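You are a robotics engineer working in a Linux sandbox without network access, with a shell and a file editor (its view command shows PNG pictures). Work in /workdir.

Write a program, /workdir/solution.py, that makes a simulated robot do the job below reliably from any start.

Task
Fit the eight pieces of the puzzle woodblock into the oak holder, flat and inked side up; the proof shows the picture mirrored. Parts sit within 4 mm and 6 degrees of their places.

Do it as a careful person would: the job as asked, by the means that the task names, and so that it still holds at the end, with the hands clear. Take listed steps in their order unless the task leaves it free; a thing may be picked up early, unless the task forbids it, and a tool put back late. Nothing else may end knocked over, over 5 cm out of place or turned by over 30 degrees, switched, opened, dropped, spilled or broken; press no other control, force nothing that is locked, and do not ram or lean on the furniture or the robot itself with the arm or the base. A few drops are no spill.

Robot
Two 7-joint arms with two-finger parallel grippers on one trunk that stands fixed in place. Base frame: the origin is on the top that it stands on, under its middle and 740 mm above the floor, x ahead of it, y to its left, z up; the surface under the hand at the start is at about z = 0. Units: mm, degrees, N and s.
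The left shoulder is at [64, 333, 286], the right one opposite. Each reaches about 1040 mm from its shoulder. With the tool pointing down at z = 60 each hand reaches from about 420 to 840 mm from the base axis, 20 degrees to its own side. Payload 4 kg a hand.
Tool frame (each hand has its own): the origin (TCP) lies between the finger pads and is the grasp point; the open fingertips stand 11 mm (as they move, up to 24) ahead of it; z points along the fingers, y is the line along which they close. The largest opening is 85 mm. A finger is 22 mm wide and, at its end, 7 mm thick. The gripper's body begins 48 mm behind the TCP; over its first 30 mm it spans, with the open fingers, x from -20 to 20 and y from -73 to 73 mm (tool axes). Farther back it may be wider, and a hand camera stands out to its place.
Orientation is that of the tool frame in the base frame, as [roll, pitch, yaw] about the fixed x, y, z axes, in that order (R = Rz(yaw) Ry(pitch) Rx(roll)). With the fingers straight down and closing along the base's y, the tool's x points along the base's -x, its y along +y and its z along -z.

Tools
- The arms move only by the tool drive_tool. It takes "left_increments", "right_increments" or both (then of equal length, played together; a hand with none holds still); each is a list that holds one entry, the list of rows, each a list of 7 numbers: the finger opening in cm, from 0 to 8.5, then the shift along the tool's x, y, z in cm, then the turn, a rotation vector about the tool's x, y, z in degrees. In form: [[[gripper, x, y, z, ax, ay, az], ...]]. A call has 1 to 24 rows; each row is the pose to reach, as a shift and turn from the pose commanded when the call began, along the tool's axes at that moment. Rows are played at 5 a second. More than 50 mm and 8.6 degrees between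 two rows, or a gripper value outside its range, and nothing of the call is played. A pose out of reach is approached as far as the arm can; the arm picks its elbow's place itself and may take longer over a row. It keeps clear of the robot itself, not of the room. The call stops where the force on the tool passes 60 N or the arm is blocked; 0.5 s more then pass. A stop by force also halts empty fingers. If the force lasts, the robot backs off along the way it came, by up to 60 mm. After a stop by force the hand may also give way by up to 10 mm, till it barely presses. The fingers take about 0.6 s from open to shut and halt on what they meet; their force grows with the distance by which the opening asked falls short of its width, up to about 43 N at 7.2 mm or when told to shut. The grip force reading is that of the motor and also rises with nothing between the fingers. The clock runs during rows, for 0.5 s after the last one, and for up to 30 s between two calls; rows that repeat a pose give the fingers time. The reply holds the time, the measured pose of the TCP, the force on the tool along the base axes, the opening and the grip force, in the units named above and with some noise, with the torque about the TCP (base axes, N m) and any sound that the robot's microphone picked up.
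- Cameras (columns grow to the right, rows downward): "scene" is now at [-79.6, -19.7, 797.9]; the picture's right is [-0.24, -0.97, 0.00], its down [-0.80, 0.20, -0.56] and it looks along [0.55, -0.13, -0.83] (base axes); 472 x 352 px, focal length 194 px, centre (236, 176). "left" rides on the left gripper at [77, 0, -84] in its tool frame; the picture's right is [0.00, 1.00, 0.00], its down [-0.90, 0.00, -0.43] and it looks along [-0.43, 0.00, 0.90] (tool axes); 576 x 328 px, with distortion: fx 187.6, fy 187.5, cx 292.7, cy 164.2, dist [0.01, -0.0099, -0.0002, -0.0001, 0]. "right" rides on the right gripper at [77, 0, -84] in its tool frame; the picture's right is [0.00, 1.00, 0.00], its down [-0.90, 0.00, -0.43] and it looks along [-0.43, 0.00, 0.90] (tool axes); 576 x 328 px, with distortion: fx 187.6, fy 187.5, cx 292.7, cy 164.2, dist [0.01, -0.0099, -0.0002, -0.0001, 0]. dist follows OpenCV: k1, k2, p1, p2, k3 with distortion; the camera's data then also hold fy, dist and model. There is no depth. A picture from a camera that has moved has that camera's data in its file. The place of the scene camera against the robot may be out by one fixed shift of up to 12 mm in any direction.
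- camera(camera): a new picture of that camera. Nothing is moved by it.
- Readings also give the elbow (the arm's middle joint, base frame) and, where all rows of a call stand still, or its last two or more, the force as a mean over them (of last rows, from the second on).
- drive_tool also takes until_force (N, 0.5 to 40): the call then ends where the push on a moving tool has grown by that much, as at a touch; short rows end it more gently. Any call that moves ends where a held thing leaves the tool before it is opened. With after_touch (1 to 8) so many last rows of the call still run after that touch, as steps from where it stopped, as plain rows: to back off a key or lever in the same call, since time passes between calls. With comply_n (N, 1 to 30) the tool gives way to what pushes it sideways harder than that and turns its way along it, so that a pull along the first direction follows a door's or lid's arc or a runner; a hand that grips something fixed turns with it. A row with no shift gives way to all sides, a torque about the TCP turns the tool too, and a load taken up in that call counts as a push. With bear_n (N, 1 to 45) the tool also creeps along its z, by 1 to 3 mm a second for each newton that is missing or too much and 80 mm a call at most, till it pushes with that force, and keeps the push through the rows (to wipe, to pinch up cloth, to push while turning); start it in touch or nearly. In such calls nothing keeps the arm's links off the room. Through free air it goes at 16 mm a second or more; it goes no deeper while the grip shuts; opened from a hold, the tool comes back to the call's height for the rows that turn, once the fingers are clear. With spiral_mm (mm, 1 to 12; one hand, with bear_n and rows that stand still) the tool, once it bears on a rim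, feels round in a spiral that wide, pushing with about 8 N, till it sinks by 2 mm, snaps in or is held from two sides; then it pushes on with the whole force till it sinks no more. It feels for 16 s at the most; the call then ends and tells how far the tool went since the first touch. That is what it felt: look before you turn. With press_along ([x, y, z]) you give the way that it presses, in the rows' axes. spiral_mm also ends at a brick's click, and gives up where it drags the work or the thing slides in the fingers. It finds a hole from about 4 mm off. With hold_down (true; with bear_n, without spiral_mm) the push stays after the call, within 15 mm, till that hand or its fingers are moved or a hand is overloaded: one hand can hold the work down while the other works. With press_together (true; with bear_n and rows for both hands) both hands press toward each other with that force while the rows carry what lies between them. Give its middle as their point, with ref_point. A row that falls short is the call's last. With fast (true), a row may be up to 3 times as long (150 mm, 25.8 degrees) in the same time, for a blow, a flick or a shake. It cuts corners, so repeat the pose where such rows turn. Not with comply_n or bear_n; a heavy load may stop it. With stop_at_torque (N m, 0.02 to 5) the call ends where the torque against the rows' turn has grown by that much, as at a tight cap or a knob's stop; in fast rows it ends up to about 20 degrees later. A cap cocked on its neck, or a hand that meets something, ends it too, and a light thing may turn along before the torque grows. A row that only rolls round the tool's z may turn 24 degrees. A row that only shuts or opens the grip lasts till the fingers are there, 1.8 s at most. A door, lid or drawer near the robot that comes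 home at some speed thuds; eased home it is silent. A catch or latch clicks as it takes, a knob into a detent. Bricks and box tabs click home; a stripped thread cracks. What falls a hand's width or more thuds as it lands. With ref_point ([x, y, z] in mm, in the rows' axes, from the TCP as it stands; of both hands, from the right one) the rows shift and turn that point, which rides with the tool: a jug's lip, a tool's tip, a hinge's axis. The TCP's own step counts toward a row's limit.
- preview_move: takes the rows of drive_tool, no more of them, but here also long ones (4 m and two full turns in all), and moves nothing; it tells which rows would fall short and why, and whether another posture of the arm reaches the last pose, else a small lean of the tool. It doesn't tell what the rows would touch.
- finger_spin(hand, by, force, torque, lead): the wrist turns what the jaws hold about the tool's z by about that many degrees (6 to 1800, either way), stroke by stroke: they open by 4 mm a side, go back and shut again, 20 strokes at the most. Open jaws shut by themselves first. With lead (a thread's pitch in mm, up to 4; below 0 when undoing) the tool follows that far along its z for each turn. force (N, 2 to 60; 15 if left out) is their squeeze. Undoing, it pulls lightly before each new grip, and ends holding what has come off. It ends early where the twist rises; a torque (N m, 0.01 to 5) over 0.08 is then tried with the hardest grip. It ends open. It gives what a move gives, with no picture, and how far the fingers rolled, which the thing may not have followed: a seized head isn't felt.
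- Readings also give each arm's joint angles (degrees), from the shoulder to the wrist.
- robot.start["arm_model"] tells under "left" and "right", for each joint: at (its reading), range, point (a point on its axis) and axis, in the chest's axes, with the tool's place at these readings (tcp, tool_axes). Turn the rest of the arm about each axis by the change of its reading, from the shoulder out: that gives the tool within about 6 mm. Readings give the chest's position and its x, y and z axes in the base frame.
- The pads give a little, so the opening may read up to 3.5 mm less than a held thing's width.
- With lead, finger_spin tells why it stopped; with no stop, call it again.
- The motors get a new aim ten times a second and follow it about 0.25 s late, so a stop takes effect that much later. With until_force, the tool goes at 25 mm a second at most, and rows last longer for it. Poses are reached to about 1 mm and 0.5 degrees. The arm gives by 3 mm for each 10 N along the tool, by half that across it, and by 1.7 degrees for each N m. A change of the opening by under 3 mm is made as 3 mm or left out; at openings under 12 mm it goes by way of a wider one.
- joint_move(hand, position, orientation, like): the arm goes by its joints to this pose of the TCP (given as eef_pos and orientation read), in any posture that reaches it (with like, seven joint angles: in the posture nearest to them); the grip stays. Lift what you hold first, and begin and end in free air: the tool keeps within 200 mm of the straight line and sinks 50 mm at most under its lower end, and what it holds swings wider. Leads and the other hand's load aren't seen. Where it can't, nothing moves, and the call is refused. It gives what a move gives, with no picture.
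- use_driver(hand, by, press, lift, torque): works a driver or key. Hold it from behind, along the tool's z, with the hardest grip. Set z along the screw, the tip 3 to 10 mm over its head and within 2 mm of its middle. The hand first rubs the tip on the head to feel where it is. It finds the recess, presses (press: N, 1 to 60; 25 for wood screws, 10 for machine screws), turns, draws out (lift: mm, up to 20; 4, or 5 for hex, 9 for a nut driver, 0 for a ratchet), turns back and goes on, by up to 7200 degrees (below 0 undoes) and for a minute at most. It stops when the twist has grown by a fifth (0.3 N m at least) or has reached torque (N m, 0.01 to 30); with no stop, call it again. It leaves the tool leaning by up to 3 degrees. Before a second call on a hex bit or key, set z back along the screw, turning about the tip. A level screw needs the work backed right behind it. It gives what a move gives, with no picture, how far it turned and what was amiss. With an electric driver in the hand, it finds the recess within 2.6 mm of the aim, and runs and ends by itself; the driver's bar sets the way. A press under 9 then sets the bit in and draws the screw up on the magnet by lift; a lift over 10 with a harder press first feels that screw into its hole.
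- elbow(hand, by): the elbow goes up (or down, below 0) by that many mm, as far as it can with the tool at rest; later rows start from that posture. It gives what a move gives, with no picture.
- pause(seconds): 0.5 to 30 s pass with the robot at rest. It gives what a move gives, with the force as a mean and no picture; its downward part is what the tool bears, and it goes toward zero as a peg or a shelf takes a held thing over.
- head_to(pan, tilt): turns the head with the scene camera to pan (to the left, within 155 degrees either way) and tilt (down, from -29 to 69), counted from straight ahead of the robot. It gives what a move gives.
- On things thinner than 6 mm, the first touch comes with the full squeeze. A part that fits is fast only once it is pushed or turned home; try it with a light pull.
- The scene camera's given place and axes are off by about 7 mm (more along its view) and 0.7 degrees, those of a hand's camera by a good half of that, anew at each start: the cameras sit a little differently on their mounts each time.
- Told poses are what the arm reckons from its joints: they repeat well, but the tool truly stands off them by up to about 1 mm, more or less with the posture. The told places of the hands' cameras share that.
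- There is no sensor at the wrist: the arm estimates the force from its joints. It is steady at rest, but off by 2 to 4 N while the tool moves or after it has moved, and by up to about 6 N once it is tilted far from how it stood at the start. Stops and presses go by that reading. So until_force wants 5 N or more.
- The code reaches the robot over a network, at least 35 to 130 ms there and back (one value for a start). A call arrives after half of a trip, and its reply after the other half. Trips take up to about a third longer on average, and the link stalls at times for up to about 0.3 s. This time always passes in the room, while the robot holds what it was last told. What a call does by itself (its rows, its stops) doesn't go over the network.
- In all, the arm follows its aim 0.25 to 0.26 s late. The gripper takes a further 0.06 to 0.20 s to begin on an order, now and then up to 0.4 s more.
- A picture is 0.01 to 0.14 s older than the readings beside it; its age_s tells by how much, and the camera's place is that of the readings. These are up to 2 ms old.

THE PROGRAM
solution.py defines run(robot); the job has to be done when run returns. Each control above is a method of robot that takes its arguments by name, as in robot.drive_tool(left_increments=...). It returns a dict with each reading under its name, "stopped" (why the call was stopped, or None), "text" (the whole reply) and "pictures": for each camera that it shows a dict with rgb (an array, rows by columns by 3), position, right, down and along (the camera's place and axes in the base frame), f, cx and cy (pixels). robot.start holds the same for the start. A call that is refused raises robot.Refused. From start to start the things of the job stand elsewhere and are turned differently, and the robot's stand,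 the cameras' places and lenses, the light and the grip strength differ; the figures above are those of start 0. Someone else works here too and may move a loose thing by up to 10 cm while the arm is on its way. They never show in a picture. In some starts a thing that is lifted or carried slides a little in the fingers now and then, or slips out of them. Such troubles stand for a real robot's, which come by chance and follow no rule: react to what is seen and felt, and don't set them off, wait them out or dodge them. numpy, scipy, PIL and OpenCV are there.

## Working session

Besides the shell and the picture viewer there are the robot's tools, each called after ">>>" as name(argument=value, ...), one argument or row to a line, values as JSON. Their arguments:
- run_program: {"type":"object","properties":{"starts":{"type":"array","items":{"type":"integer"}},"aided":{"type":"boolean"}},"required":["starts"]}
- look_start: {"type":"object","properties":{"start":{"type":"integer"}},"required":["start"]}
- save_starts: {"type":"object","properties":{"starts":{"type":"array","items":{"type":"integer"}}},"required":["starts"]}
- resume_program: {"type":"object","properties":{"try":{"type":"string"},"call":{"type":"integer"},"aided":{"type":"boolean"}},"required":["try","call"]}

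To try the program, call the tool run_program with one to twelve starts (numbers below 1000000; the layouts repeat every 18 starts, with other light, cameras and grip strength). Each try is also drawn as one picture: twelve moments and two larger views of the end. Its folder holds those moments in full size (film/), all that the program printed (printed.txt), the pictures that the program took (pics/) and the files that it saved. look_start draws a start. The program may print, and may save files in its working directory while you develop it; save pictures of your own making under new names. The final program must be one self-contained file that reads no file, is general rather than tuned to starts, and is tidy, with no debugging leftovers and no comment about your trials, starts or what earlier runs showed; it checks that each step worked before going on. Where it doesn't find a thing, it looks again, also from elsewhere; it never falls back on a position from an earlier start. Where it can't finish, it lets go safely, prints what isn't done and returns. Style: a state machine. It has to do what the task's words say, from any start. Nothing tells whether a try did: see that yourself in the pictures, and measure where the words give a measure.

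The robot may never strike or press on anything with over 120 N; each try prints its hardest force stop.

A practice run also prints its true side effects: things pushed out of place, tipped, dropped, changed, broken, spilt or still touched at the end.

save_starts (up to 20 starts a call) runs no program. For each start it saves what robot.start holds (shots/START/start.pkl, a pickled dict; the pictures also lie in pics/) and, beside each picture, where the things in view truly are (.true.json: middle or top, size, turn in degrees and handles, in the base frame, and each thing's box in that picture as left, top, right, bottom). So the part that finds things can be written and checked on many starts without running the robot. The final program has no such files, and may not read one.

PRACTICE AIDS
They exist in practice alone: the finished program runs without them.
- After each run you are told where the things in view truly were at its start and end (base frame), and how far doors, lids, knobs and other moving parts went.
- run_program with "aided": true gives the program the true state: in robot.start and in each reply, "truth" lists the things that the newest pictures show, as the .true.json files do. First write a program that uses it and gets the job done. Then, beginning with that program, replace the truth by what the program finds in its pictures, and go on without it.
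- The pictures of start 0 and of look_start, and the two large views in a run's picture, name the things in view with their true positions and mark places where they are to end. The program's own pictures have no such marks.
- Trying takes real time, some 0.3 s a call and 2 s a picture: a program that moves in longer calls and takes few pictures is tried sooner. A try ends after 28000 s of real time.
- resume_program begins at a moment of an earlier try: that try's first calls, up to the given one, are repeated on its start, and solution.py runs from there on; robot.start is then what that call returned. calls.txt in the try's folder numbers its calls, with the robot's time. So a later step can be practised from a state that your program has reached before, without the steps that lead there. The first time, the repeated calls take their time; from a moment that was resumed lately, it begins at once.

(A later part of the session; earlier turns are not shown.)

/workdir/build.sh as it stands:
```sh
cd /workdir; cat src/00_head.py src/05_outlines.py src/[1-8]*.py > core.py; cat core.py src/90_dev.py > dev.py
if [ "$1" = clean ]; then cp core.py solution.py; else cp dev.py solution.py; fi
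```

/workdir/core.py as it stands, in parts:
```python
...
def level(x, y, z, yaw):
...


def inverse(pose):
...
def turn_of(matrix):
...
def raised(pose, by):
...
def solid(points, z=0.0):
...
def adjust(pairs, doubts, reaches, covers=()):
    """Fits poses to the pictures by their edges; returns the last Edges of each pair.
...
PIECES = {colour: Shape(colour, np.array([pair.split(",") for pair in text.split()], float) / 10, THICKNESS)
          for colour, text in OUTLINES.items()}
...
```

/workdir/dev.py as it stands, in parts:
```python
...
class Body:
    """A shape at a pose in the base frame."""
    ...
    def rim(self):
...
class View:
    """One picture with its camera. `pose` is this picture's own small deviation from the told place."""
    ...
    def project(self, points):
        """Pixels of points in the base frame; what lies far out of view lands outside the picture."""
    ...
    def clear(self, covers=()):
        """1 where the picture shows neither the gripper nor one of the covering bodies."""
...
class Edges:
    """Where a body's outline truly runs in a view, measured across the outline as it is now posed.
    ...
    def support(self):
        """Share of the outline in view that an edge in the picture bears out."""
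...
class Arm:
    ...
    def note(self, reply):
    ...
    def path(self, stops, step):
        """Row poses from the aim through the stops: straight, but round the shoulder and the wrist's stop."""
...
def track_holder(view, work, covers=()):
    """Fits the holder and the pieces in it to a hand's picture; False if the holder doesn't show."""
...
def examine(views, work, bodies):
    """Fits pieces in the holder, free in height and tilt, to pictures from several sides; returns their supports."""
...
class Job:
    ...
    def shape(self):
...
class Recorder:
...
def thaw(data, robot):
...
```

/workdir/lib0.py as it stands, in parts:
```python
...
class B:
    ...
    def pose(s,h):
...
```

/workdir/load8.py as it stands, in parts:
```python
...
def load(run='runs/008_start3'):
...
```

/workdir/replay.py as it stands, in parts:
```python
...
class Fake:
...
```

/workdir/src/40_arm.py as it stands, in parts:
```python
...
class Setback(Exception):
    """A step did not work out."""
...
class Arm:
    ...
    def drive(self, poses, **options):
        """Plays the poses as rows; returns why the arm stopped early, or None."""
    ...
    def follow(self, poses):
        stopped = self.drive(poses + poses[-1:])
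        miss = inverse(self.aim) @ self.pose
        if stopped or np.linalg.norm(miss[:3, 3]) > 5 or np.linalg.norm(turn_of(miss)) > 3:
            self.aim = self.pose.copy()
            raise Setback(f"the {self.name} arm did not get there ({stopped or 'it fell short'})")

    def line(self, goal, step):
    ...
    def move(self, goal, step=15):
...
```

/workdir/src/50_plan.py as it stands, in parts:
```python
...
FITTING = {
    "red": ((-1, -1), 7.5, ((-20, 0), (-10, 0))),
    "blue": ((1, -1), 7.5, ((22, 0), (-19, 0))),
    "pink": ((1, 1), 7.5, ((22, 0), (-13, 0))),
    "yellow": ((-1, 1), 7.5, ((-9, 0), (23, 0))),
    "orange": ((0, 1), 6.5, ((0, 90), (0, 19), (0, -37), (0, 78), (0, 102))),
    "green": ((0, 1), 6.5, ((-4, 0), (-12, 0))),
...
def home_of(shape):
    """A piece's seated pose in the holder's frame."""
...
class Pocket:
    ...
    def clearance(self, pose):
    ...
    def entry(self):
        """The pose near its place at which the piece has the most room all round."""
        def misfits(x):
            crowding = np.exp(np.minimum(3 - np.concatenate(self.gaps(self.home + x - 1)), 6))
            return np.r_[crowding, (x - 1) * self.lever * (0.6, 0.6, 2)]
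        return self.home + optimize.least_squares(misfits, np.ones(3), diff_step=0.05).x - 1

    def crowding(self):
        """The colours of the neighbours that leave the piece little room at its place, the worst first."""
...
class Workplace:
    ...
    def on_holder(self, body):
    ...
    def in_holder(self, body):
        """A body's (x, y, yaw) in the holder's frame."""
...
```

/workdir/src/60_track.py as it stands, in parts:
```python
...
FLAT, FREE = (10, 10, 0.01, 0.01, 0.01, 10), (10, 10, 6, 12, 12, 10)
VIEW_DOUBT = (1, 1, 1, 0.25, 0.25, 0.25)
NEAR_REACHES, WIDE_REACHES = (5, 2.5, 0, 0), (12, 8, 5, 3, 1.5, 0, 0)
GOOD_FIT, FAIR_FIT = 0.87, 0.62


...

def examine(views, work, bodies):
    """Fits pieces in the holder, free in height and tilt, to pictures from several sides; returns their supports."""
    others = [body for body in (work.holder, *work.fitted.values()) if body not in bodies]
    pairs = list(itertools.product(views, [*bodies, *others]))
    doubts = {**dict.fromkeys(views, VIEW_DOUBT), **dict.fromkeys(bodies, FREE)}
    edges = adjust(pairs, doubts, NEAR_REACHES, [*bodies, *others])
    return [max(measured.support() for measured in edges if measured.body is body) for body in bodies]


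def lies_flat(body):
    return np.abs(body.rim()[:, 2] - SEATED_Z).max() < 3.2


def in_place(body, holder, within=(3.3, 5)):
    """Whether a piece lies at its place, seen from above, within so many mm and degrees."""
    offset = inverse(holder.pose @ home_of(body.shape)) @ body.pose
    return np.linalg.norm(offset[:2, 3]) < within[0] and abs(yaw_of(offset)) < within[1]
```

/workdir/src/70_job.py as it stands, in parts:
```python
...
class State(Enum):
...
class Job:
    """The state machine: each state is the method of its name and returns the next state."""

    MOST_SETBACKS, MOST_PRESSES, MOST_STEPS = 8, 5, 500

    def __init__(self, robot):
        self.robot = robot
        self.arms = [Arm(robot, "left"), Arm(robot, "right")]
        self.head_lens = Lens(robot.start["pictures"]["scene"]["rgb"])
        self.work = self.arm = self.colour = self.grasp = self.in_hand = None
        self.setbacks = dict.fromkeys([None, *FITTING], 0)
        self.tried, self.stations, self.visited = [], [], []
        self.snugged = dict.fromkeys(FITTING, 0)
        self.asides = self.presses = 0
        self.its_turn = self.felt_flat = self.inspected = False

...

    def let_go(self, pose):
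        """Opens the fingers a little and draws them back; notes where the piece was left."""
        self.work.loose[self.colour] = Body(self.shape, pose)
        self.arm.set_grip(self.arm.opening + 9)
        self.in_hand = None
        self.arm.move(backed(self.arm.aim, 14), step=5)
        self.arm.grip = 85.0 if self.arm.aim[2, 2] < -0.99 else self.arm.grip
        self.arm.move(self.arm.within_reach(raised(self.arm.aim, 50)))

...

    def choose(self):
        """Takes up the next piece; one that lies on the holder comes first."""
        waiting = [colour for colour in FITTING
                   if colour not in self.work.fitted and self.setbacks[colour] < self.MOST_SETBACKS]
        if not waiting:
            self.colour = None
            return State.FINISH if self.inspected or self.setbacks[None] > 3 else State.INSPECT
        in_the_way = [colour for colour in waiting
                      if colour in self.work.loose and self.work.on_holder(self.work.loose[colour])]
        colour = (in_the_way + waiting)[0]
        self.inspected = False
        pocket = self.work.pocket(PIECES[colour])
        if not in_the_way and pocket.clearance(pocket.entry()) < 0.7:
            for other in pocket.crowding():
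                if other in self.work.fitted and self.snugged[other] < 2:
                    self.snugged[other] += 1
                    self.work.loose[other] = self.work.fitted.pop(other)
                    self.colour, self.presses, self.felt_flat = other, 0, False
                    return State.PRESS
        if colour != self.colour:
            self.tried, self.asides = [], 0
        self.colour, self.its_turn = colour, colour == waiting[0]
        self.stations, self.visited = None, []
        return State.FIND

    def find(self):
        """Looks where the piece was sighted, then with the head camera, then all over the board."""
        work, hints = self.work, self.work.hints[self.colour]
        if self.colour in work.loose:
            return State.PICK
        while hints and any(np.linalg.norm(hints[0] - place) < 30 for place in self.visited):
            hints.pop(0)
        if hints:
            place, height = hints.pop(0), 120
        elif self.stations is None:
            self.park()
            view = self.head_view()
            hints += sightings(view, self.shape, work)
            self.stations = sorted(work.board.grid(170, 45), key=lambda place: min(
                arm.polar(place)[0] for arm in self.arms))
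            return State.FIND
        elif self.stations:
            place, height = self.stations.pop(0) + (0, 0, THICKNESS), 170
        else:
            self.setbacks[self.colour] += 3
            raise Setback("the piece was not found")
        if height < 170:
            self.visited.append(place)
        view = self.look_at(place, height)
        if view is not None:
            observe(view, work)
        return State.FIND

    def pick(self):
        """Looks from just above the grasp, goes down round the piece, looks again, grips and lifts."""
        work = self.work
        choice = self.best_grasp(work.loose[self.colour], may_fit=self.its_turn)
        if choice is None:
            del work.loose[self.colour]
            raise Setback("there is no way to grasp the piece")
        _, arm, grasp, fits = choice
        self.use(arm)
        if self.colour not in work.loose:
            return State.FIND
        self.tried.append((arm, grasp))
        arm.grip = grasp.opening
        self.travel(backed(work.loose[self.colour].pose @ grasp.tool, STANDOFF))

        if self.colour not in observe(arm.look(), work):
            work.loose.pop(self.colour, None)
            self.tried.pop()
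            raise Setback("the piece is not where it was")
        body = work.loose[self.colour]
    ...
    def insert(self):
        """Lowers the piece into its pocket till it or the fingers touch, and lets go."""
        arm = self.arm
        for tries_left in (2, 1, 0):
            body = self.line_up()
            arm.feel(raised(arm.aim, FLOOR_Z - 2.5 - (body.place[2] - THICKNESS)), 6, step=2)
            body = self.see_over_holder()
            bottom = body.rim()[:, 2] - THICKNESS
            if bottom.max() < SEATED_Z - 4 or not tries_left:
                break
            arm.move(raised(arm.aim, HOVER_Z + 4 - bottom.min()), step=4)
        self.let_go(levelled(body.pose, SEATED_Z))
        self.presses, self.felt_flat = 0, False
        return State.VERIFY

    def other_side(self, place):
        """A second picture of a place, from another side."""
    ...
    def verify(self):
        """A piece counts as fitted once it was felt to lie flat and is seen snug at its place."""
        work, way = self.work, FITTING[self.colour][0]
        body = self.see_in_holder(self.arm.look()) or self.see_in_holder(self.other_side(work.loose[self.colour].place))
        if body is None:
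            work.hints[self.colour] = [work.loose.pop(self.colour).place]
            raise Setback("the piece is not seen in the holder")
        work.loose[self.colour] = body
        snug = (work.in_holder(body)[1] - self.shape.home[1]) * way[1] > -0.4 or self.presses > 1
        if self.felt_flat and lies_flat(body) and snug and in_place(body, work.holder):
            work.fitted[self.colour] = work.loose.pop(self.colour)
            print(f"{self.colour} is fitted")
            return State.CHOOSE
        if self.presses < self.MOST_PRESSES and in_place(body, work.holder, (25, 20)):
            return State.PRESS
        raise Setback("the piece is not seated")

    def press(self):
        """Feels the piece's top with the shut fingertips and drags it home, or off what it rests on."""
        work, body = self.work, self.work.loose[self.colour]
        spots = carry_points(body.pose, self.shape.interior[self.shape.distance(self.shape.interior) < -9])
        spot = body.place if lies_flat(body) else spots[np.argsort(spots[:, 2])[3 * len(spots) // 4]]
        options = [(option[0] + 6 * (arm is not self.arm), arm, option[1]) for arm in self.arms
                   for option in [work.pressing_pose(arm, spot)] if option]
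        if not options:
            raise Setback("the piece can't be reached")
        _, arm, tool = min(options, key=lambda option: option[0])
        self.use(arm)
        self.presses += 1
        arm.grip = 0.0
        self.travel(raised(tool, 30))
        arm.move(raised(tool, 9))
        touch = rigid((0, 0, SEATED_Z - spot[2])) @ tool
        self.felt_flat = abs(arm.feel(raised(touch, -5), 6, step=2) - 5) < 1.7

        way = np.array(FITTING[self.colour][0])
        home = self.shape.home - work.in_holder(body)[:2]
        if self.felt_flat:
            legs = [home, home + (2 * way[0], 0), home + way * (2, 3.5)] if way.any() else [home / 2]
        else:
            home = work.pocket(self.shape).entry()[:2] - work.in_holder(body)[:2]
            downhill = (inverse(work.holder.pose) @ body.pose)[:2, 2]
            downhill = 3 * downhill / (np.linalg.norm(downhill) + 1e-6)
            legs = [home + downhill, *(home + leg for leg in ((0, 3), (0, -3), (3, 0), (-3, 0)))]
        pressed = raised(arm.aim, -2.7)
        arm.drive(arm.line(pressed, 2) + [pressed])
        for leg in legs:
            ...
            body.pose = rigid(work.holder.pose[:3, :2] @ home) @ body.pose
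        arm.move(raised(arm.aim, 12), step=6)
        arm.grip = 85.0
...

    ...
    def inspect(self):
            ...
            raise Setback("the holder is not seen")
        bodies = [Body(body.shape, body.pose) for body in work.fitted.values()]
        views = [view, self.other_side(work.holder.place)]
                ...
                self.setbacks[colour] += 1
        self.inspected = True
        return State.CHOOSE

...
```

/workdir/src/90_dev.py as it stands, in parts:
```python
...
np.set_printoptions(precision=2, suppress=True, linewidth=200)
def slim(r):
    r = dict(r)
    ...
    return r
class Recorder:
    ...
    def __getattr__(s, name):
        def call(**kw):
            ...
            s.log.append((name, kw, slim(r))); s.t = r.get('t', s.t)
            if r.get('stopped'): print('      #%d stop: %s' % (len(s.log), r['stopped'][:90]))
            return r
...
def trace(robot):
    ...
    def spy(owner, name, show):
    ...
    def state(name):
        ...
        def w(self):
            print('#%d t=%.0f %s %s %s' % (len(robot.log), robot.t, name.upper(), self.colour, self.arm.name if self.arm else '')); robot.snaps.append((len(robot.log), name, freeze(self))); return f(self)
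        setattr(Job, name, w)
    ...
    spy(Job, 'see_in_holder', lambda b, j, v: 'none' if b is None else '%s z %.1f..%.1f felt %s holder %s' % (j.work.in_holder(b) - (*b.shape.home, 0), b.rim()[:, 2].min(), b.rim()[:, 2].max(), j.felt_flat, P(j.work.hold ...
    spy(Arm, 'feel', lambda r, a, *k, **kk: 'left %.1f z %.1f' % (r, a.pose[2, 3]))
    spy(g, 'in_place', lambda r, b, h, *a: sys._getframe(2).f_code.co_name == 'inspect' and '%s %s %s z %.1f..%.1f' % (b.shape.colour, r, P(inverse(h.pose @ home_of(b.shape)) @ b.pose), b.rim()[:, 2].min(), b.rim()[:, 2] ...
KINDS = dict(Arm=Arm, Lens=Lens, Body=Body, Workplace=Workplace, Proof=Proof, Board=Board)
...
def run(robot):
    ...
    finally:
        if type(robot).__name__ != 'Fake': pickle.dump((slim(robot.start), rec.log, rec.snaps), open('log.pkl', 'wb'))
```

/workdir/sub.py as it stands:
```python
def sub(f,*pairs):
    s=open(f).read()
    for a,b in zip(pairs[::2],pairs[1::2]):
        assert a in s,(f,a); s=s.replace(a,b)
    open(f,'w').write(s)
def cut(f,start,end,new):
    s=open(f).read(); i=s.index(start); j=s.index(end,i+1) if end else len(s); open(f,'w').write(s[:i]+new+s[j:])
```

```bash
cd /workdir; cat > lg.sh <<'E'
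# lg.sh RUN FROM TO : compact trace between calls
awk -v a=$2 -v b=$3 '{ if (match($0,/#[0-9]+/)) n=substr($0,RSTART+1,RLENGTH-1)+0; if (n>=a && n<=b) print }' runs/$1/printed.txt | grep -v "force on the tool changed\| CHOOSE\| FIND" | sed 's/^ *//; s/  */ /g' | cut -c1-${4:-170}
E
sh lg.sh 012_start0 0 300 | grep -v "observe\|feel left 0.0\|PICK [a-z]* [lr]\|CARRY\|INSERT [a-z]* [lr]\|VERIFY [a-z]* [lr]\|PRESS [a-z]* [lr]"
```

```text
#0 t=0 SURVEY None 
#13 calibrate right [ 2.06 -0.41 4.96] [-0.33 -0.22 -0.11] holder (515.8 -317.7 23.0 yaw -44.9 tilt 0.0)
#15 best_grasp cost 18.4 right lean -10 roll 6 w 39.5 at [-16.1 1.32] fits False twist -104
#23 t=38 SET_ASIDE red right
#25 feel left 11.3 z 40.5
#28 best_grasp cost 3.3 right lean 0 roll 0 w 39.5 at [-20. 3.66] fits True twist -116
#30 best_fit purple n1 r5 merit 0.00 
#38 see_over_holder at [-0.05 -0.77 -0.12] entry [3.5 3.84 0.03] clear 0.13 of 4.42 bottom 43.3..43.7 inhand [ 0.5 0.4 -0.2] [0.2 0.1 0.7]
#40 see_over_holder at [4.09 3.8 0.36] entry [3.5 3.84 0.03] clear 4.60 of 4.42 bottom 35.0..35.2 inhand [ 0.3 0.3 -0.2] [0.3 0.1 0.7]
#41 feel left 4.0 z 49.2
#42 see_over_holder at [4.1 3.86 0.1 ] entry [3.5 3.84 0.03] clear 4.80 of 4.42 bottom 15.5..16.0 inhand [ 0.1 0.2 -0.2] [ 0.6 -0. 0.5]
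#46 see_in_holder [3.61 3.83 0.15] z 32.0..32.0 felt False holder (516.1 -317.7 23.0 yaw -44.9 tilt 0.0)
#49 feel left 4.8 z 55.8
#56 see_in_holder [-0.62 0.18 -0.17] z 32.0..32.0 felt True holder (516.3 -317.8 23.0 yaw -45.0 tilt 0.0)
red is fitted
#56 best_grasp cost 1.8 right lean 0 roll 0 w 23.8 at [22. -2.91] fits True twist 59
#58 best_fit pink n1 r5 merit 0.00 
#66 see_over_holder at [ 0.93 -0.83 -0.08] entry [-2.9 5.63 -0.31] clear 0.05 of 3.82 bottom 43.3..43.6 inhand [-0.6 -0.2 0.8] [-0.1 0.3 0.1]
#68 see_over_holder at [-2.42 6.02 -0.46] entry [-2.91 5.45 -0.29] clear 3.34 of 3.80 bottom 34.8..35.3 inhand [-0.5 -0.5 0.8] [-0.1 0.2 0. ]
#70 best_fit oak n1 r8 merit 0.73 (516.0 -317.9 23.8 yaw -44.5 tilt 0.5)
#70 best_fit oak n1 r12 merit 0.46 (516.4 -352.2 23.2 yaw -134.5 tilt 0.5)
#70 see_over_holder at [-2.63 6.38 -0.5 ] entry [-2.89 5.9 -0.32] clear 3.55 of 3.70 bottom 12.7..13.6 inhand [-0.4 -0.3 0.9] [-0.2 0.7 0.3]
#74 see_in_holder [-1.52 6.25 -0.25] z 32.0..32.0 felt False holder (516.0 -317.4 23.0 yaw -44.9 tilt 0.0)
#77 feel left 4.7 z 55.7
#84 see_in_holder [0.34 0.07 0.55] z 32.0..32.0 felt True holder (515.8 -317.5 23.0 yaw -44.9 tilt 0.0)
blue is fitted
#84 best_grasp cost 2.4 right lean 0 roll 0 w 38.7 at [22. -0.61] fits True twist -117
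#96 see_over_holder at [0.35 0.03 0.25] entry [-3.49 -3.84 0.03] clear 0.56 of 4.48 bottom 43.9..44.1 inhand [ 0.3 -0. -0.2] [0.1 0.4 0.1]
#98 see_over_holder at [-3.78 -4.39 0.27] entry [-3.49 -3.84 0.03] clear 4.69 of 4.48 bottom 34.7..35.0 inhand [ 0.4 -0.2 -0.1] [0. 0.5 0.1]
#100 see_over_holder at [-3.96 -3.88 0.41] entry [-3.49 -3.84 0.03] clear 4.69 of 4.48 bottom 14.8..15.7 inhand [-0.3 -0.2 1. ] [0.2 0.8 0.2]
#104 see_in_holder [-3.46 -4.02 0.19] z 32.0..32.0 felt False holder (515.8 -318.0 23.0 yaw -44.9 tilt 0.0)
#107 feel left 5.2 z 56.2
#114 see_in_holder [ 0.84 0.05 -0.03] z 32.0..32.0 felt True holder (515.8 -317.4 23.0 yaw -44.9 tilt 0.0)
pink is fitted
#114 best_grasp cost 0.4 right lean 0 roll 0 w 28.9 at [-9. 2.82] fits True twist 75
#124 see_over_holder at [ 0.51 -0.42 0.07] entry [ 2.53 -10.06 0.05] clear 1.25 of 2.87 bottom 43.0..43.1 inhand [ 0.2 -0.2 0.5] [-0.2 -0. -1.6]
#126 see_over_holder at [ 2.74 -9.39 0.31] entry [ 2.53 -10.08 0.05] clear 2.43 of 2.87 bottom 35.1..35.4 inhand [0.1 0. 0.6] [-0.2 -0.2 -1.6]
#128 see_over_holder at [ 2.74 -9.56 0.47] entry [ 2.5 -10.11 0.05] clear 2.46 of 2.88 bottom 13.3..13.6 inhand [0.2 0. 0.6] [-0.3 -0.1 -1.5]
#132 see_in_holder [ 3.07 -9.66 0.52] z 32.0..32.0 felt False holder (515.8 -317.8 23.0 yaw -44.9 tilt 0.0)
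#135 feel left 4.7 z 55.7
#142 see_in_holder [0.15 0.63 0.29] z 32.0..32.0 felt True holder (515.8 -317.8 23.0 yaw -45.0 tilt 0.0)
yellow is fitted
#144 best_grasp cost 0.4 right lean 0 roll 0 w 48.8 at [-0.16 0. ] fits True twist 47
#146 best_fit teal n1 r5 merit 0.51 (433.4 -63.1 27.1 yaw -44.9 tilt 0.2)
#154 see_over_holder at [ 1.47 -0.98 1.73] entry [ -1.07 -11.69 0.08] clear -0.21 of 2.52 bottom 43.2..43.5 inhand [ 0.2 1.2 -0.4] [ 0.1 -0.2 1.3]
#156 see_over_holder at [ -1.21 -11.35 -0.39] entry [ -0.98 -11.28 -0.16] clear 2.41 of 2.46 bottom 35.4..35.5 inhand [ 0. 1. -0.4] [ 0.2 -0.2 0.8]
#157 feel left 8.7 z 53.4
#158 see_over_holder at [ -0.86 -10.68 -1.68] entry [ -1.07 -11.56 0.05] clear 2.24 of 2.52 bottom 20.1..20.4 inhand [ 0. 1.3 -0.4] [ 0.4 -0.2 -0.5]
#162 see_in_holder [ -2.42 -15.73 -1.82] z 32.0..32.0 felt False holder (515.7 -317.7 23.0 yaw -45.0 tilt 0.0)
#165 feel left 4.9 z 55.9
#172 see_in_holder [ 0.91 0.36 -2.79] z 32.0..32.0 felt True holder (515.9 -317.4 23.0 yaw -44.9 tilt 0.0)
orange is fitted
#172 best_grasp cost 2.0 right lean 0 roll 0 w 45.2 at [-4. 4.55] fits True twist 68
#182 see_over_holder at [ 0.56 -0.41 0.06] entry [ 2.92 -5.2 -0.06] clear 1.55 of 3.90 bottom 43.3..43.6 inhand [-0.6 -0.4 0. ] [0.1 0. 0.1]
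#184 see_over_holder at [ 1.89 -5. 0.07] entry [ 2.92 -5.12 -0.06] clear 2.88 of 3.91 bottom 35.0..35.1 inhand [-0.4 -0.5 0.1] [0.4 0.1 0.2]
#185 feel left 9.0 z 54.2
#186 best_fit oak n1 r8 merit 0.76 (516.0 -317.4 22.8 yaw -44.9 tilt 0.0)
#186 see_over_holder at [ 3.16 -4.9 0.11] entry [ 2.94 -4.83 -0.07] clear 3.88 of 3.92 bottom 20.6..20.9 inhand [-0.8 -0.5 0.1] [0.4 0. 0.2]
#190 see_in_holder [ 4.1 -6.77 1.05] z 32.0..32.0 felt False holder (515.3 -317.2 23.0 yaw -45.0 tilt 0.0)
#193 feel left 4.8 z 55.8
#200 see_in_holder [0.95 1.13 0. ] z 32.0..32.0 felt True holder (515.7 -317.4 23.0 yaw -44.9 tilt 0.0)
green is fitted
#203 feel left 4.9 z 55.9
#210 see_in_holder [ 0.88 0.48 -3.59] z 32.0..32.0 felt True holder (516.0 -317.5 23.0 yaw -44.9 tilt 0.0)
orange is fitted
#213 feel left 4.8 z 55.8
#220 see_in_holder [ 0.91 0.47 -4.02] z 32.0..32.0 felt True holder (516.0 -317.4 23.0 yaw -44.9 tilt 0.0)
orange is fitted
#223 feel left 5.1 z 56.1
#230 see_in_holder [ 0.97 0.09 -0.13] z 32.0..32.0 felt True holder (516.3 -317.4 23.0 yaw -44.9 tilt 0.0)
pink is fitted
#233 feel left 5.0 z 56.0
#240 see_in_holder [ 0.97 0.1 -0.13] z 32.0..32.0 felt True holder (516.4 -317.4 23.0 yaw -44.9 tilt 0.0)
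pink is fitted
#240 best_grasp cost 1.0 right lean 0 roll 0 w 34.1 at [9. 3.24] fits True twist 96
#250 best_fit oak n1 r8 merit 0.71 (516.4 -317.7 22.5 yaw -45.1 tilt 0.3)
#250 see_over_holder at [ 0.58 -0.44 0.33] entry [-2.92 -8. 0.88] clear 0.36 of 2.78 bottom 44.7..44.9 inhand [-0.3 -0.4 -0.1] [ 0.2 -0. -0.2]
#252 see_over_holder at [-3.2 -7.65 0.47] entry [-2.91 -7.74 0.85] clear 2.24 of 2.78 bottom 34.0..34.1 inhand [-0.5 -0.3 -0.1] [ 0.2 -0. -0.4]
#253 feel left 8.6 z 55.0
#254 best_fit oak n1 r8 merit 0.67 (516.5 -317.5 22.8 yaw -45.2 tilt 0.2)
#254 see_over_holder at [-3.2 -7.62 0.59] entry [-2.9 -7.82 0.85] clear 2.26 of 2.80 bottom 20.0..20.1 inhand [-1. -0.2 -0.1] [ 0.3 -0. -0.3]
#258 see_in_holder [-3.97 -8.13 0.41] z 32.0..32.0 felt False holder (516.4 -317.8 23.0 yaw -45.0 tilt 0.0)
#261 feel left 4.9 z 55.9
#268 see_in_holder [0.55 0.71 0.09] z 32.0..32.0 felt True holder (515.9 -317.4 23.0 yaw -45.0 tilt 0.0)
purple is fitted
#268 best_grasp cost 0.7 right lean 0 roll 0 w 23.7 at [-2. 1.42] fits True twist -81
#278 see_over_holder at [-0.79 -1.13 -0.22] entry [-0.1 0.5 0.21] clear -0.61 of 0.87 bottom 42.6..44.1 inhand [ 0.5 0.3 -0.1] [-0. 0.3 -0.1]
#280 see_over_holder at [-0.19 0.89 0.28] entry [-0.11 0.52 0.14] clear 0.66 of 0.87 bottom 34.8..35.8 inhand [ 0.5 -0.2 0.2] [-0.1 0.3 -0.1]
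#281 feel left 7.9 z 55.9
#282 see_over_holder at [0.03 1.27 0.35] entry [-0.09 0.52 0.14] clear 0.20 of 0.88 bottom 18.9..20.2 inhand [0.6 0.2 0.1] [-0.2 0.4 0. ]
#286 see_in_holder [0.14 1.36 0.56] z 32.0..32.0 felt False holder (516.4 -317.6 23.0 yaw -45.0 tilt 0.0)
#289 feel left 4.8 z 55.8
#294 see_in_holder [-0.18 0.42 0.48] z 32.0..32.0 felt True holder (516.4 -317.6 23.0 yaw -45.0 tilt 0.0)
teal is fitted
#294 t=372 INSPECT None right
#298 in_place red True (-0.2 0.1 0.6 yaw 0.1 tilt 0.3) z 32.5..32.8
#298 in_place blue True (0.4 0.3 0.5 yaw 0.1 tilt 1.7) z 31.3..33.4
#298 in_place yellow True (0.1 0.6 0.6 yaw 0.1 tilt 1.0) z 31.9..33.3
green is out of place
#298 in_place orange True (0.2 0.9 1.1 yaw -2.7 tilt 0.7) z 32.8..33.4
#298 in_place pink True (0.3 0.4 1.0 yaw 0.1 tilt 0.3) z 32.7..33.3
#298 in_place purple True (0.3 0.8 1.0 yaw 0.1 tilt 0.3) z 32.9..33.1
#298 in_place teal True (-0.2 0.4 1.0 yaw 0.5 tilt 0.7) z 32.8..33.3
#300 best_grasp none
PICK green: there is no way to grasp the piece
#300 t=378 RECOVER green right
```

```bash
cd /workdir; cat > calls.py <<'E'
import sys,pickle,numpy as np
_,log,snaps=pickle.load(open(f'runs/{sys.argv[1]}/log.pkl','rb'))
for i in range(int(sys.argv[2]),int(sys.argv[3])+1):
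    n,k,r=log[i-1]
    if n=='camera': continue
    h=k.get('hand') or ('left' if 'left_increments' in k else 'right')
    rows=k.get(h+'_increments',[[]])[0]
    print(i,n,h,len(rows),np.round(rows[-1],1) if rows else k)
    print('    ',r if isinstance(r,str) else [r[h+'_'+x] for x in ('eef_pos','orientation','contact_force','opening','joint angles','elbow')],)
    if len(sys.argv)>4 and not isinstance(r,str): print('    ',r['text'][:int(sys.argv[4])])
E
python calls.py 012_start3 319 323 400
```

```text
319 drive_tool left 3 [  8.5  -2.4  -0.7  -1.7  -0.    0.  -11.5]
     [[327.3, 26.8, 132.8], [179.9, -0.6, -78.8], [-0.7, 0.2, -0.9], 85.2, [43.7, 25.7, -6.0, 109.7, 3.2, 44.3, 27.3], [195.1, 207.8, 664.9]]
     t: 409.9
left_eef_pos: [327.3, 26.8, 132.8]
left_orientation: [179.9, -0.6, -78.8]
left_contact_force: [-0.7, 0.2, -0.9]
left_torque: [-0.04, -0.13, 0.03]
left_opening: 85.2
left_gripper_force: 0.0
left_joint angles: [43.7, 25.7, -6.0, 109.7, 3.2, 44.3, 27.3]
left_elbow: [195.1, 207.8, 664.9]
right_eef_pos: [423.0, -499.0, 349.4]
right_orientation: [-179.9, -0.1, -24.8]
right_contact_force: [-0.7,
321 drive_tool left 11 [  8.5   0.    0.    2.   -0.    0.  -75. ]
     [[327.4, 25.8, 112.9], [179.5, 0.1, -3.9], [0.4, 0.8, -3.6], 85.2, [57.7, 27.9, 13.0, 111.2, -9.7, 41.7, -34.9], [171.1, 165.9, 657.0]]
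     t: 412.8
left_eef_pos: [327.4, 25.8, 112.9]
left_orientation: [179.5, 0.1, -3.9]
left_contact_force: [0.4, 0.8, -3.6]
left_torque: [-0.09, 0.09, -0.02]
left_opening: 85.2
left_gripper_force: 0.0
left_joint angles: [57.7, 27.9, 13.0, 111.2, -9.7, 41.7, -34.9]
left_elbow: [171.1, 165.9, 657.0]
right_eef_pos: [422.9, -499.1, 349.5]
right_orientation: [-179.9, -0.1, -24.8]
right_contact_force: [-0.6, 
323 drive_tool left 16 [  8.5   2.5 -53.7 -23.7   0.    0.  -38.8]
     [[389.2, 563.5, 345.1], [179.6, 0.3, 34.9], [-0.2, 2.5, -1.5], 85.2, [1.3, 15.7, 49.9, 86.0, -12.4, 84.2, 14.0], [179.0, 335.0, 689.9]]
     t: 416.9
left_eef_pos: [389.2, 563.5, 345.1]
left_orientation: [179.6, 0.3, 34.9]
left_contact_force: [-0.2, 2.5, -1.5]
left_torque: [-0.48, -0.01, 0.02]
left_opening: 85.2
left_gripper_force: 0.1
left_joint angles: [1.3, 15.7, 49.9, 86.0, -12.4, 84.2, 14.0]
left_elbow: [179.0, 335.0, 689.9]
right_eef_pos: [423.0, -499.1, 349.5]
right_orientation: [-179.9, -0.1, -24.8]
right_contact_force: [-0.6, 
```

```bash
cd /workdir; cat > snap.py <<'E'
import dev,replay,pickle,numpy as np,cv2
from dev import *
def draw(v,edges,box=None,k=4):
    im=cv2.resize(np.uint8(np.clip(v.rgb*1.2,0,255)),None,fx=k,fy=k,interpolation=cv2.INTER_CUBIC)
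    for e in edges:
        for q,f,w,u in zip(v.project(e.body.rim()),e.found,e.weight,e.usable):
            if u: cv2.circle(im,tuple(np.int32((q+.5)*k*16-8)),16,(0,255,0),-1,cv2.LINE_AA,4)
            if w>.02: cv2.circle(im,tuple(np.int32((f+.5)*k*16-8)),int(12+w*16),(0,0,255) if w>.35 else (255,255,255),-1,cv2.LINE_AA,4)
    if box: im=im[box[1]*k:box[3]*k,box[0]*k:box[2]*k]
    return np.ascontiguousarray(im[...,::-1])
_F={}
def fake(run):
    if run not in _F: _F[run]=replay.Fake(replay.path(run))
    return _F[run]
def job_at(run,call):
    """the job as it was at the last state boundary at or before this call; the robot replays from there"""
    f=fake(run); n,name,data=[s for s in f.snaps if s[0]<=call][-1]; f.i=n
    rec=dev.Recorder(f); rec.log=[None]*n; j=dev.thaw(data,rec); return j,name
def view_at(run,call,job):
    f=fake(run); n,k,r=f.log[call-1]; assert n=='camera',n; cam=k['camera']
    if cam=='scene': return View(r['pictures'][cam],job.head_lens)
    arm=[a for a in job.arms if a.name==cam][0]
    last=[x[2] for x in f.log[:call] if x[0]!='camera' and not isinstance(x[2],str)][-1]; arm.note(last)
    return View(r['pictures'][cam],arm.lens,arm.pose,arm.opening)
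E
cat > t1.py <<'E'
from snap import *
j,n=job_at('012_start0',294); w=j.work
vs=[view_at('012_start0',c,j) for c in (296,298)]
track_holder(vs[0],w)
bodies=[Body(b.shape,b.pose) for b in w.fitted.values()]
print([ (b.shape.colour,round(Edges(vs[0],b,vs[0].clear()).support(),2),round(Edges(vs[1],b,vs[1].clear()).support(),2)) for b in bodies])
w.fitted={}
print(examine(vs,w,bodies))
for b in bodies: print(b.shape.colour,b.rim()[:,2].min(),b.rim()[:,2].max())
cv2.imwrite('v/o1.png',np.hstack([draw(v,[Edges(v,b,v.clear()) for b in bodies],(180,50,400,270),4) for v in vs]))
E
OMP_NUM_THREADS=1 python t1.py
```

```text
[('red', 0.99, 0.95), ('blue', 0.95, 0.93), ('yellow', 0.98, 0.92), ('green', 0.95, 0.89), ('orange', 0.97, 0.91), ('pink', 0.95, 0.86), ('purple', 0.99, 0.89), ('teal', 0.96, 0.89)]
[0.987767573765346, 0.9658462644562008, 0.9825505795686141, 0.9710660960576306, 0.9715905138241347, 0.9566516541598136, 0.9854332454620846, 0.9702280810755542]
red 32.450423854243894 32.77710022285326
blue 31.265839671357902 33.35634631729444
yellow 31.899663846740953 33.319954104593066
green 31.4138825262352 35.232856484196674
orange 32.76905634756241 33.371881228779465
pink 32.73256610375898 33.304903319800914
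purple 32.916704607614165 33.137966869782744
teal 32.799850494010236 33.25512762008217
```

View /workdir/v/o1.png

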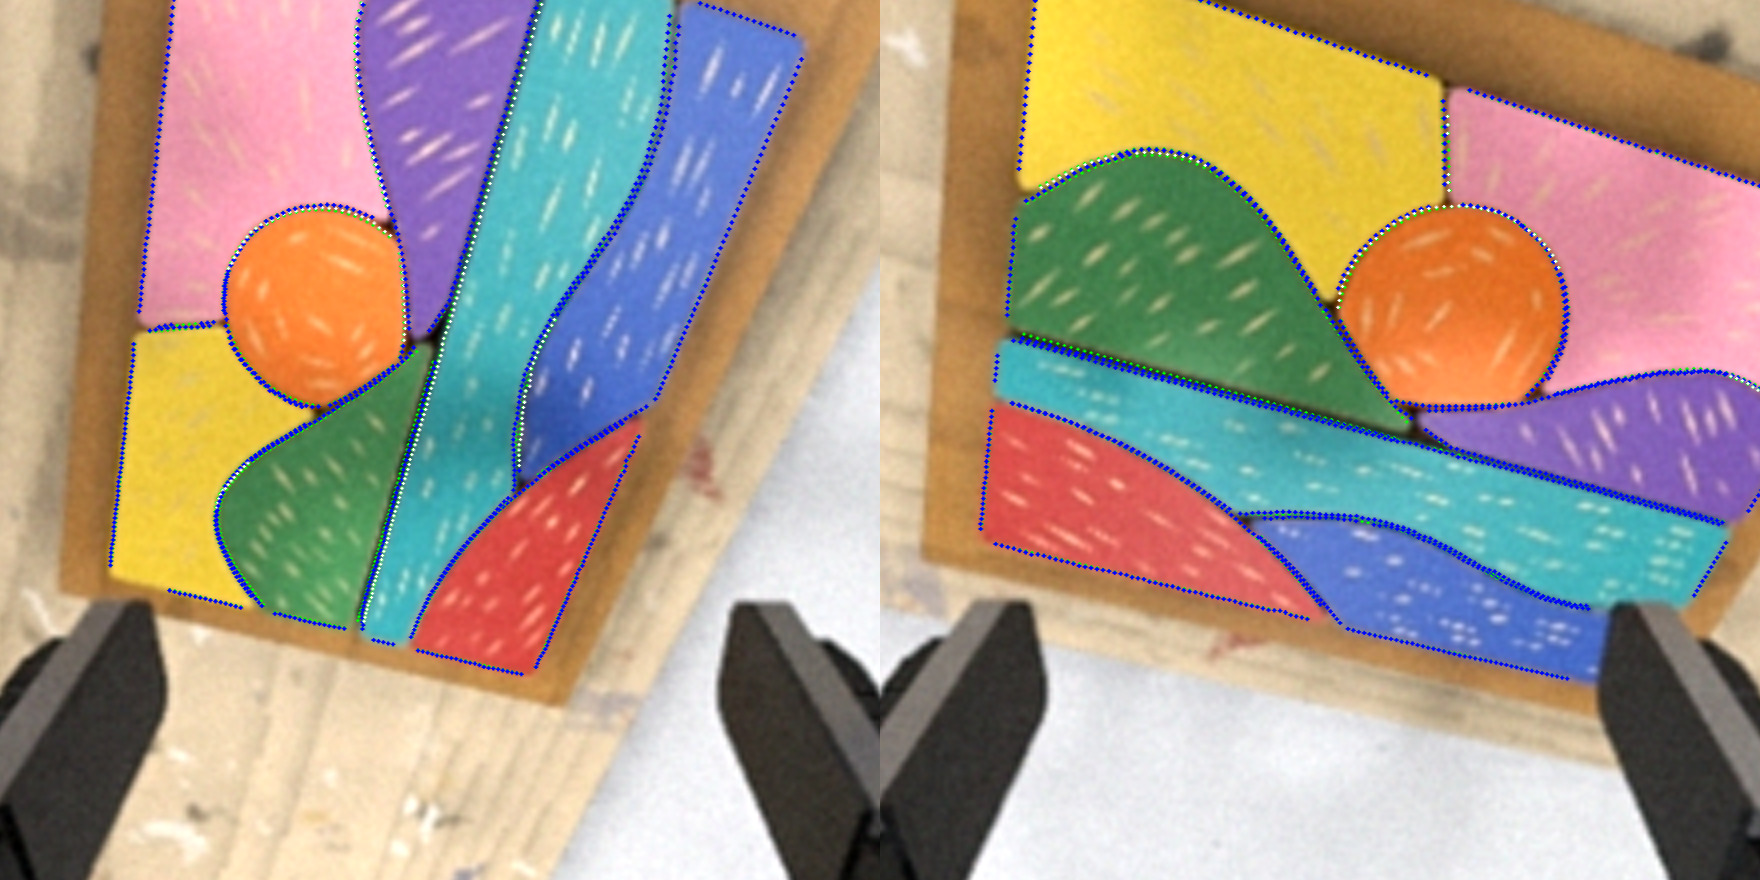

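```bash
cd /workdir; python - <<'E'
from sub import *
sub('src/40_arm.py','''        stopped = self.drive(poses + poses[-1:])
        miss = inverse(self.aim) @ self.pose
        if stopped or np.linalg.norm(miss[:3, 3]) > 5 or np.linalg.norm(turn_of(miss)) > 3:
            self.aim = self.pose.copy()
            raise Setback(f"the {self.name} arm did not get there ({stopped or 'it fell short'})")
''','''        """Plays the poses and checks that the hand has come to rest at the last."""
        for rows, slack in ((poses + poses[-1:], 2.5), (poses[-1:] * 3, 5)):
            stopped = self.drive(rows)
            if stopped:
                break
            miss = inverse(self.aim) @ self.pose
            if np.linalg.norm(miss[:3, 3]) < slack and np.linalg.norm(turn_of(miss)) < 0.6 * slack:
                return
        self.aim = self.pose.copy()
        raise Setback(f"the {self.name} arm did not get there ({stopped or 'it fell short'})")
''')
sub('src/50_plan.py','''        return self.home + optimize.least_squares(misfits, np.ones(3), diff_step=0.05).x - 1
''','''        guesses = 1 + solid(np.mgrid[-4:5:2, -12:7:2].reshape(2, -1).T)
        guess = min(guesses, key=lambda x: (misfits(x) ** 2).sum())
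        return self.home + optimize.least_squares(misfits, guess, diff_step=0.05).x - 1
''','"orange": ((0, 1), 6.5','"orange": ((0, 0.4), 6.5')
cut('src/60_track.py','def examine','def lies_flat','''def examine(views, work):
    """Fits the pieces in the holder, lying flat, to pictures from several sides; returns each one's least support."""
    bodies = list(work.fitted.values())
    doubts = {**dict.fromkeys(views, VIEW_DOUBT), **dict.fromkeys(bodies, FLAT)}
    edges = adjust(list(itertools.product(views, [work.holder, *bodies])), doubts, NEAR_REACHES, bodies)
    return {body.shape.colour: min(measured.support() for measured in edges if measured.body is body)
            for body in bodies}


''')
sub('src/60_track.py','GOOD_FIT, FAIR_FIT = 0.87, 0.62','GOOD_FIT, FAIR_FIT = 0.87, 0.62\nHOME, NEAR_HOME = (3.3, 4.5), (25, 20)','within=(3.3, 5)','within')
f='src/70_job.py'
cut(f,'    def choose','    def find(','''    def choose(self):
        """Takes up the next piece. One that lies on the holder comes first, then one that crowds the pocket."""
        work = self.work
        waiting = [colour for colour in FITTING
                   if colour not in work.fitted and self.setbacks[colour] < self.MOST_SETBACKS]
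        if not waiting:
            self.colour = None
            return State.FINISH if self.inspected or self.setbacks[None] > 3 else State.INSPECT
        in_the_way = [colour for colour in waiting if colour in work.loose and work.on_holder(work.loose[colour])]
        colour = (in_the_way + waiting)[0]
        if colour != self.colour:
            self.tried, self.asides = [], 0
        self.colour, self.its_turn, self.inspected = colour, colour == waiting[0], False
        if colour not in work.loose:
            self.stations, self.visited = None, []
            return State.FIND
        if self.its_turn and self.may_press():
            return State.PRESS
        pocket = work.pocket(self.shape)
        if self.its_turn and pocket.clearance(pocket.entry()) < 0.7:
            for other in pocket.crowding():
                if other in work.fitted and self.presses[other] < self.MOST_PRESSES - 2:
                    self.colour, work.loose[other] = other, work.fitted.pop(other)
                    return State.PRESS
        return State.PICK

''')
sub(f,'''        if self.colour in work.loose:
            return State.PICK
        while hints''','''        if self.colour in work.loose:
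            return State.CHOOSE
        while hints''',
'''        if self.colour not in work.loose:
            return State.FIND
        self.tried.append''','''        if self.colour not in work.loose:
            return State.CHOOSE
        self.tried.append''',
'''        self.snugged = dict.fromkeys(FITTING, 0)
        self.asides = self.presses = 0
''','''        self.presses = dict.fromkeys(FITTING, 0)
        self.asides = 0
''','MOST_PRESSES, MOST_STEPS = 8, 5, 500','MOST_PRESSES, MOST_STEPS = 8, 6, 500',
'self.presses, self.felt_flat = 0, False\n        return State.VERIFY','self.presses[self.colour], self.felt_flat = 0, False\n        return State.VERIFY',
'''        snug = (work.in_holder(body)[1] - self.shape.home[1]) * way[1] > -0.4 or self.presses > 1
        if self.felt_flat and lies_flat(body) and snug and in_place(body, work.holder):''',
'''        _, y, yaw = work.in_holder(body) - (*self.shape.home, 0)
        snug = (y * way[1] > -0.4 and abs(yaw) < 2.5) or self.presses[self.colour] > 2
        if self.felt_flat and lies_flat(body) and snug and in_place(body, work.holder, HOME):''',
'if self.presses < self.MOST_PRESSES and in_place(body, work.holder, (25, 20)):','if self.may_press():',
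'        self.presses += 1\n','        self.presses[self.colour] += 1\n',
'''    def let_go(self''','''    def may_press(self):
        return (self.presses[self.colour] < self.MOST_PRESSES
                and in_place(self.work.loose[self.colour], self.work.holder, NEAR_HOME))

    def let_go(self''')
cut(f,'''        way = np.array(FITTING[self.colour][0])''','''        arm.move(raised(arm.aim, 12), step=6)''','''        pressed, start = raised(arm.aim, -2.7), work.holder.pose @ level(*work.in_holder(body)[:2], 0, 0)
        arm.drive(arm.line(pressed, 2) + [pressed])
        for x, y, yaw in self.strokes(body):
            goal = start @ level(x, y, 0, yaw) @ inverse(start) @ pressed
            if arm.drive(arm.line(goal, 2) + [goal]):
                break
        if self.felt_flat:
            body.pose = work.holder.pose @ home_of(self.shape)
''')
sub(f,'''    def press(self):''','''    def strokes(self, body):
        """The motions (x, y, yaw) of the pressing fingertips, along the holder's axes."""
        work, (way_x, way_y) = self.work, FITTING[self.colour][0]
        if not self.felt_flat:
            entry = work.pocket(self.shape).entry() - work.in_holder(body)
            downhill = np.array([*(inverse(work.holder.pose) @ body.pose)[:2, 2], 0])
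            return [entry + 3 * downhill / (np.linalg.norm(downhill) + 1e-6),
                    *(entry + leg for leg in ((0, 3, 0), (0, -3, 0), (3, 0, 0), (-3, 0, 0)))]
        home = (*self.shape.home, 0) - work.in_holder(body)
        legs = [(0, -5 * np.sign(way_y), 0)] if abs(home[2]) > 2 and np.linalg.norm(home[:2]) < 4 else []
        legs += [(0, 0, 0)] + [(2 * way_x, 0, 0)] * (way_x != 0) + [(2 * way_x, 3.5 * way_y, 0)] * (way_y != 0)
        return [home + leg for leg in legs]

    def press(self):''')
cut(f,'''        bodies = [Body(body.shape, body.pose) for''','''        self.inspected = True''','''        for colour, support in examine([view, self.other_side(work.holder.place)], work).items():
            if support < FAIR_FIT or not in_place(work.fitted[colour], work.holder, HOME):
                print(f"{colour} is out of place")
                work.hints[colour] = [work.fitted.pop(colour).place]
                self.setbacks[colour] += 2
''')
sub('src/90_dev.py',"    spy(Arm, 'feel'","    spy(g, 'examine', lambda r, v, w: ' '.join('%s %.2f %s' % (c[:3], s, (w.in_holder(w.fitted[c]) - (*PIECES[c].home, 0)).round(1)) for c, s in r.items()))\n    spy(Arm, 'feel'")
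cut('src/90_dev.py',"    spy(g, 'in_place'","KINDS","")
E
sh build.sh; cat > t1.py <<'E'
from snap import *
for run,c,cs in (('012_start0',294,(296,298)),('012_start3',318,(320,322))):
    j,n=job_at(run,c); w=j.work
    vs=[view_at(run,c,j) for c in cs]
    track_holder(vs[0],w)
    print(examine(vs,w))
j,n=job_at('012_start0',200); w=j.work; w.fitted['green']=w.loose.pop('green',None) or w.fitted['green']
import time;t=time.time();p=w.pocket(PIECES['purple']); e=p.entry(); print(e-p.home,p.clearance(e),time.time()-t)
E
OMP_NUM_THREADS=1 python t1.py
```

```text
{'red': 0.9848648071289062, 'blue': 0.9533463443618223, 'yellow': 0.9626310179833653, 'green': 0.9041748046875, 'orange': 0.9630896455498152, 'pink': 0.9493497435809576, 'purple': 0.9834574744814918, 'teal': 0.9658612060546875}
{'red': 0.9859654017857142, 'blue': 0.9177483248423381, 'yellow': 0.9628482740752551, 'orange': 0.956053456952495, 'green': 0.9548818509872645, 'pink': 0.947009259497213, 'purple': 0.9851616753472222, 'teal': 0.961182861328125}
[-2.94 -8.52  0.79] 2.8215432167053223 0.034615278244018555
```

```bash
cd /workdir; python - <<'E'
from sub import *
f='src/90_dev.py'
sub(f,"def slim(r):","""import builtins
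TRACE = []
def note(*a):
    TRACE.append(' '.join(map(str, a)))
    if LOUD: builtins.print(*a)
def print(*a):
    note(*a)
    if not LOUD and not a[0].endswith('is fitted'): builtins.print(*a)
LOUD = __name__ == 'dev'
def slim(r):""","print('      #","note('      #","print('#%d t=","note('#%d t=",
"if type(robot).__name__ != 'Fake': pickle","if type(robot).__name__ != 'Fake': open('trace.txt', 'w').write('\\n'.join(TRACE) + '\\n'); pickle")
sub('lg.sh','printed.txt','trace.txt')
E
sh build.sh
```

```text
(no output)
```

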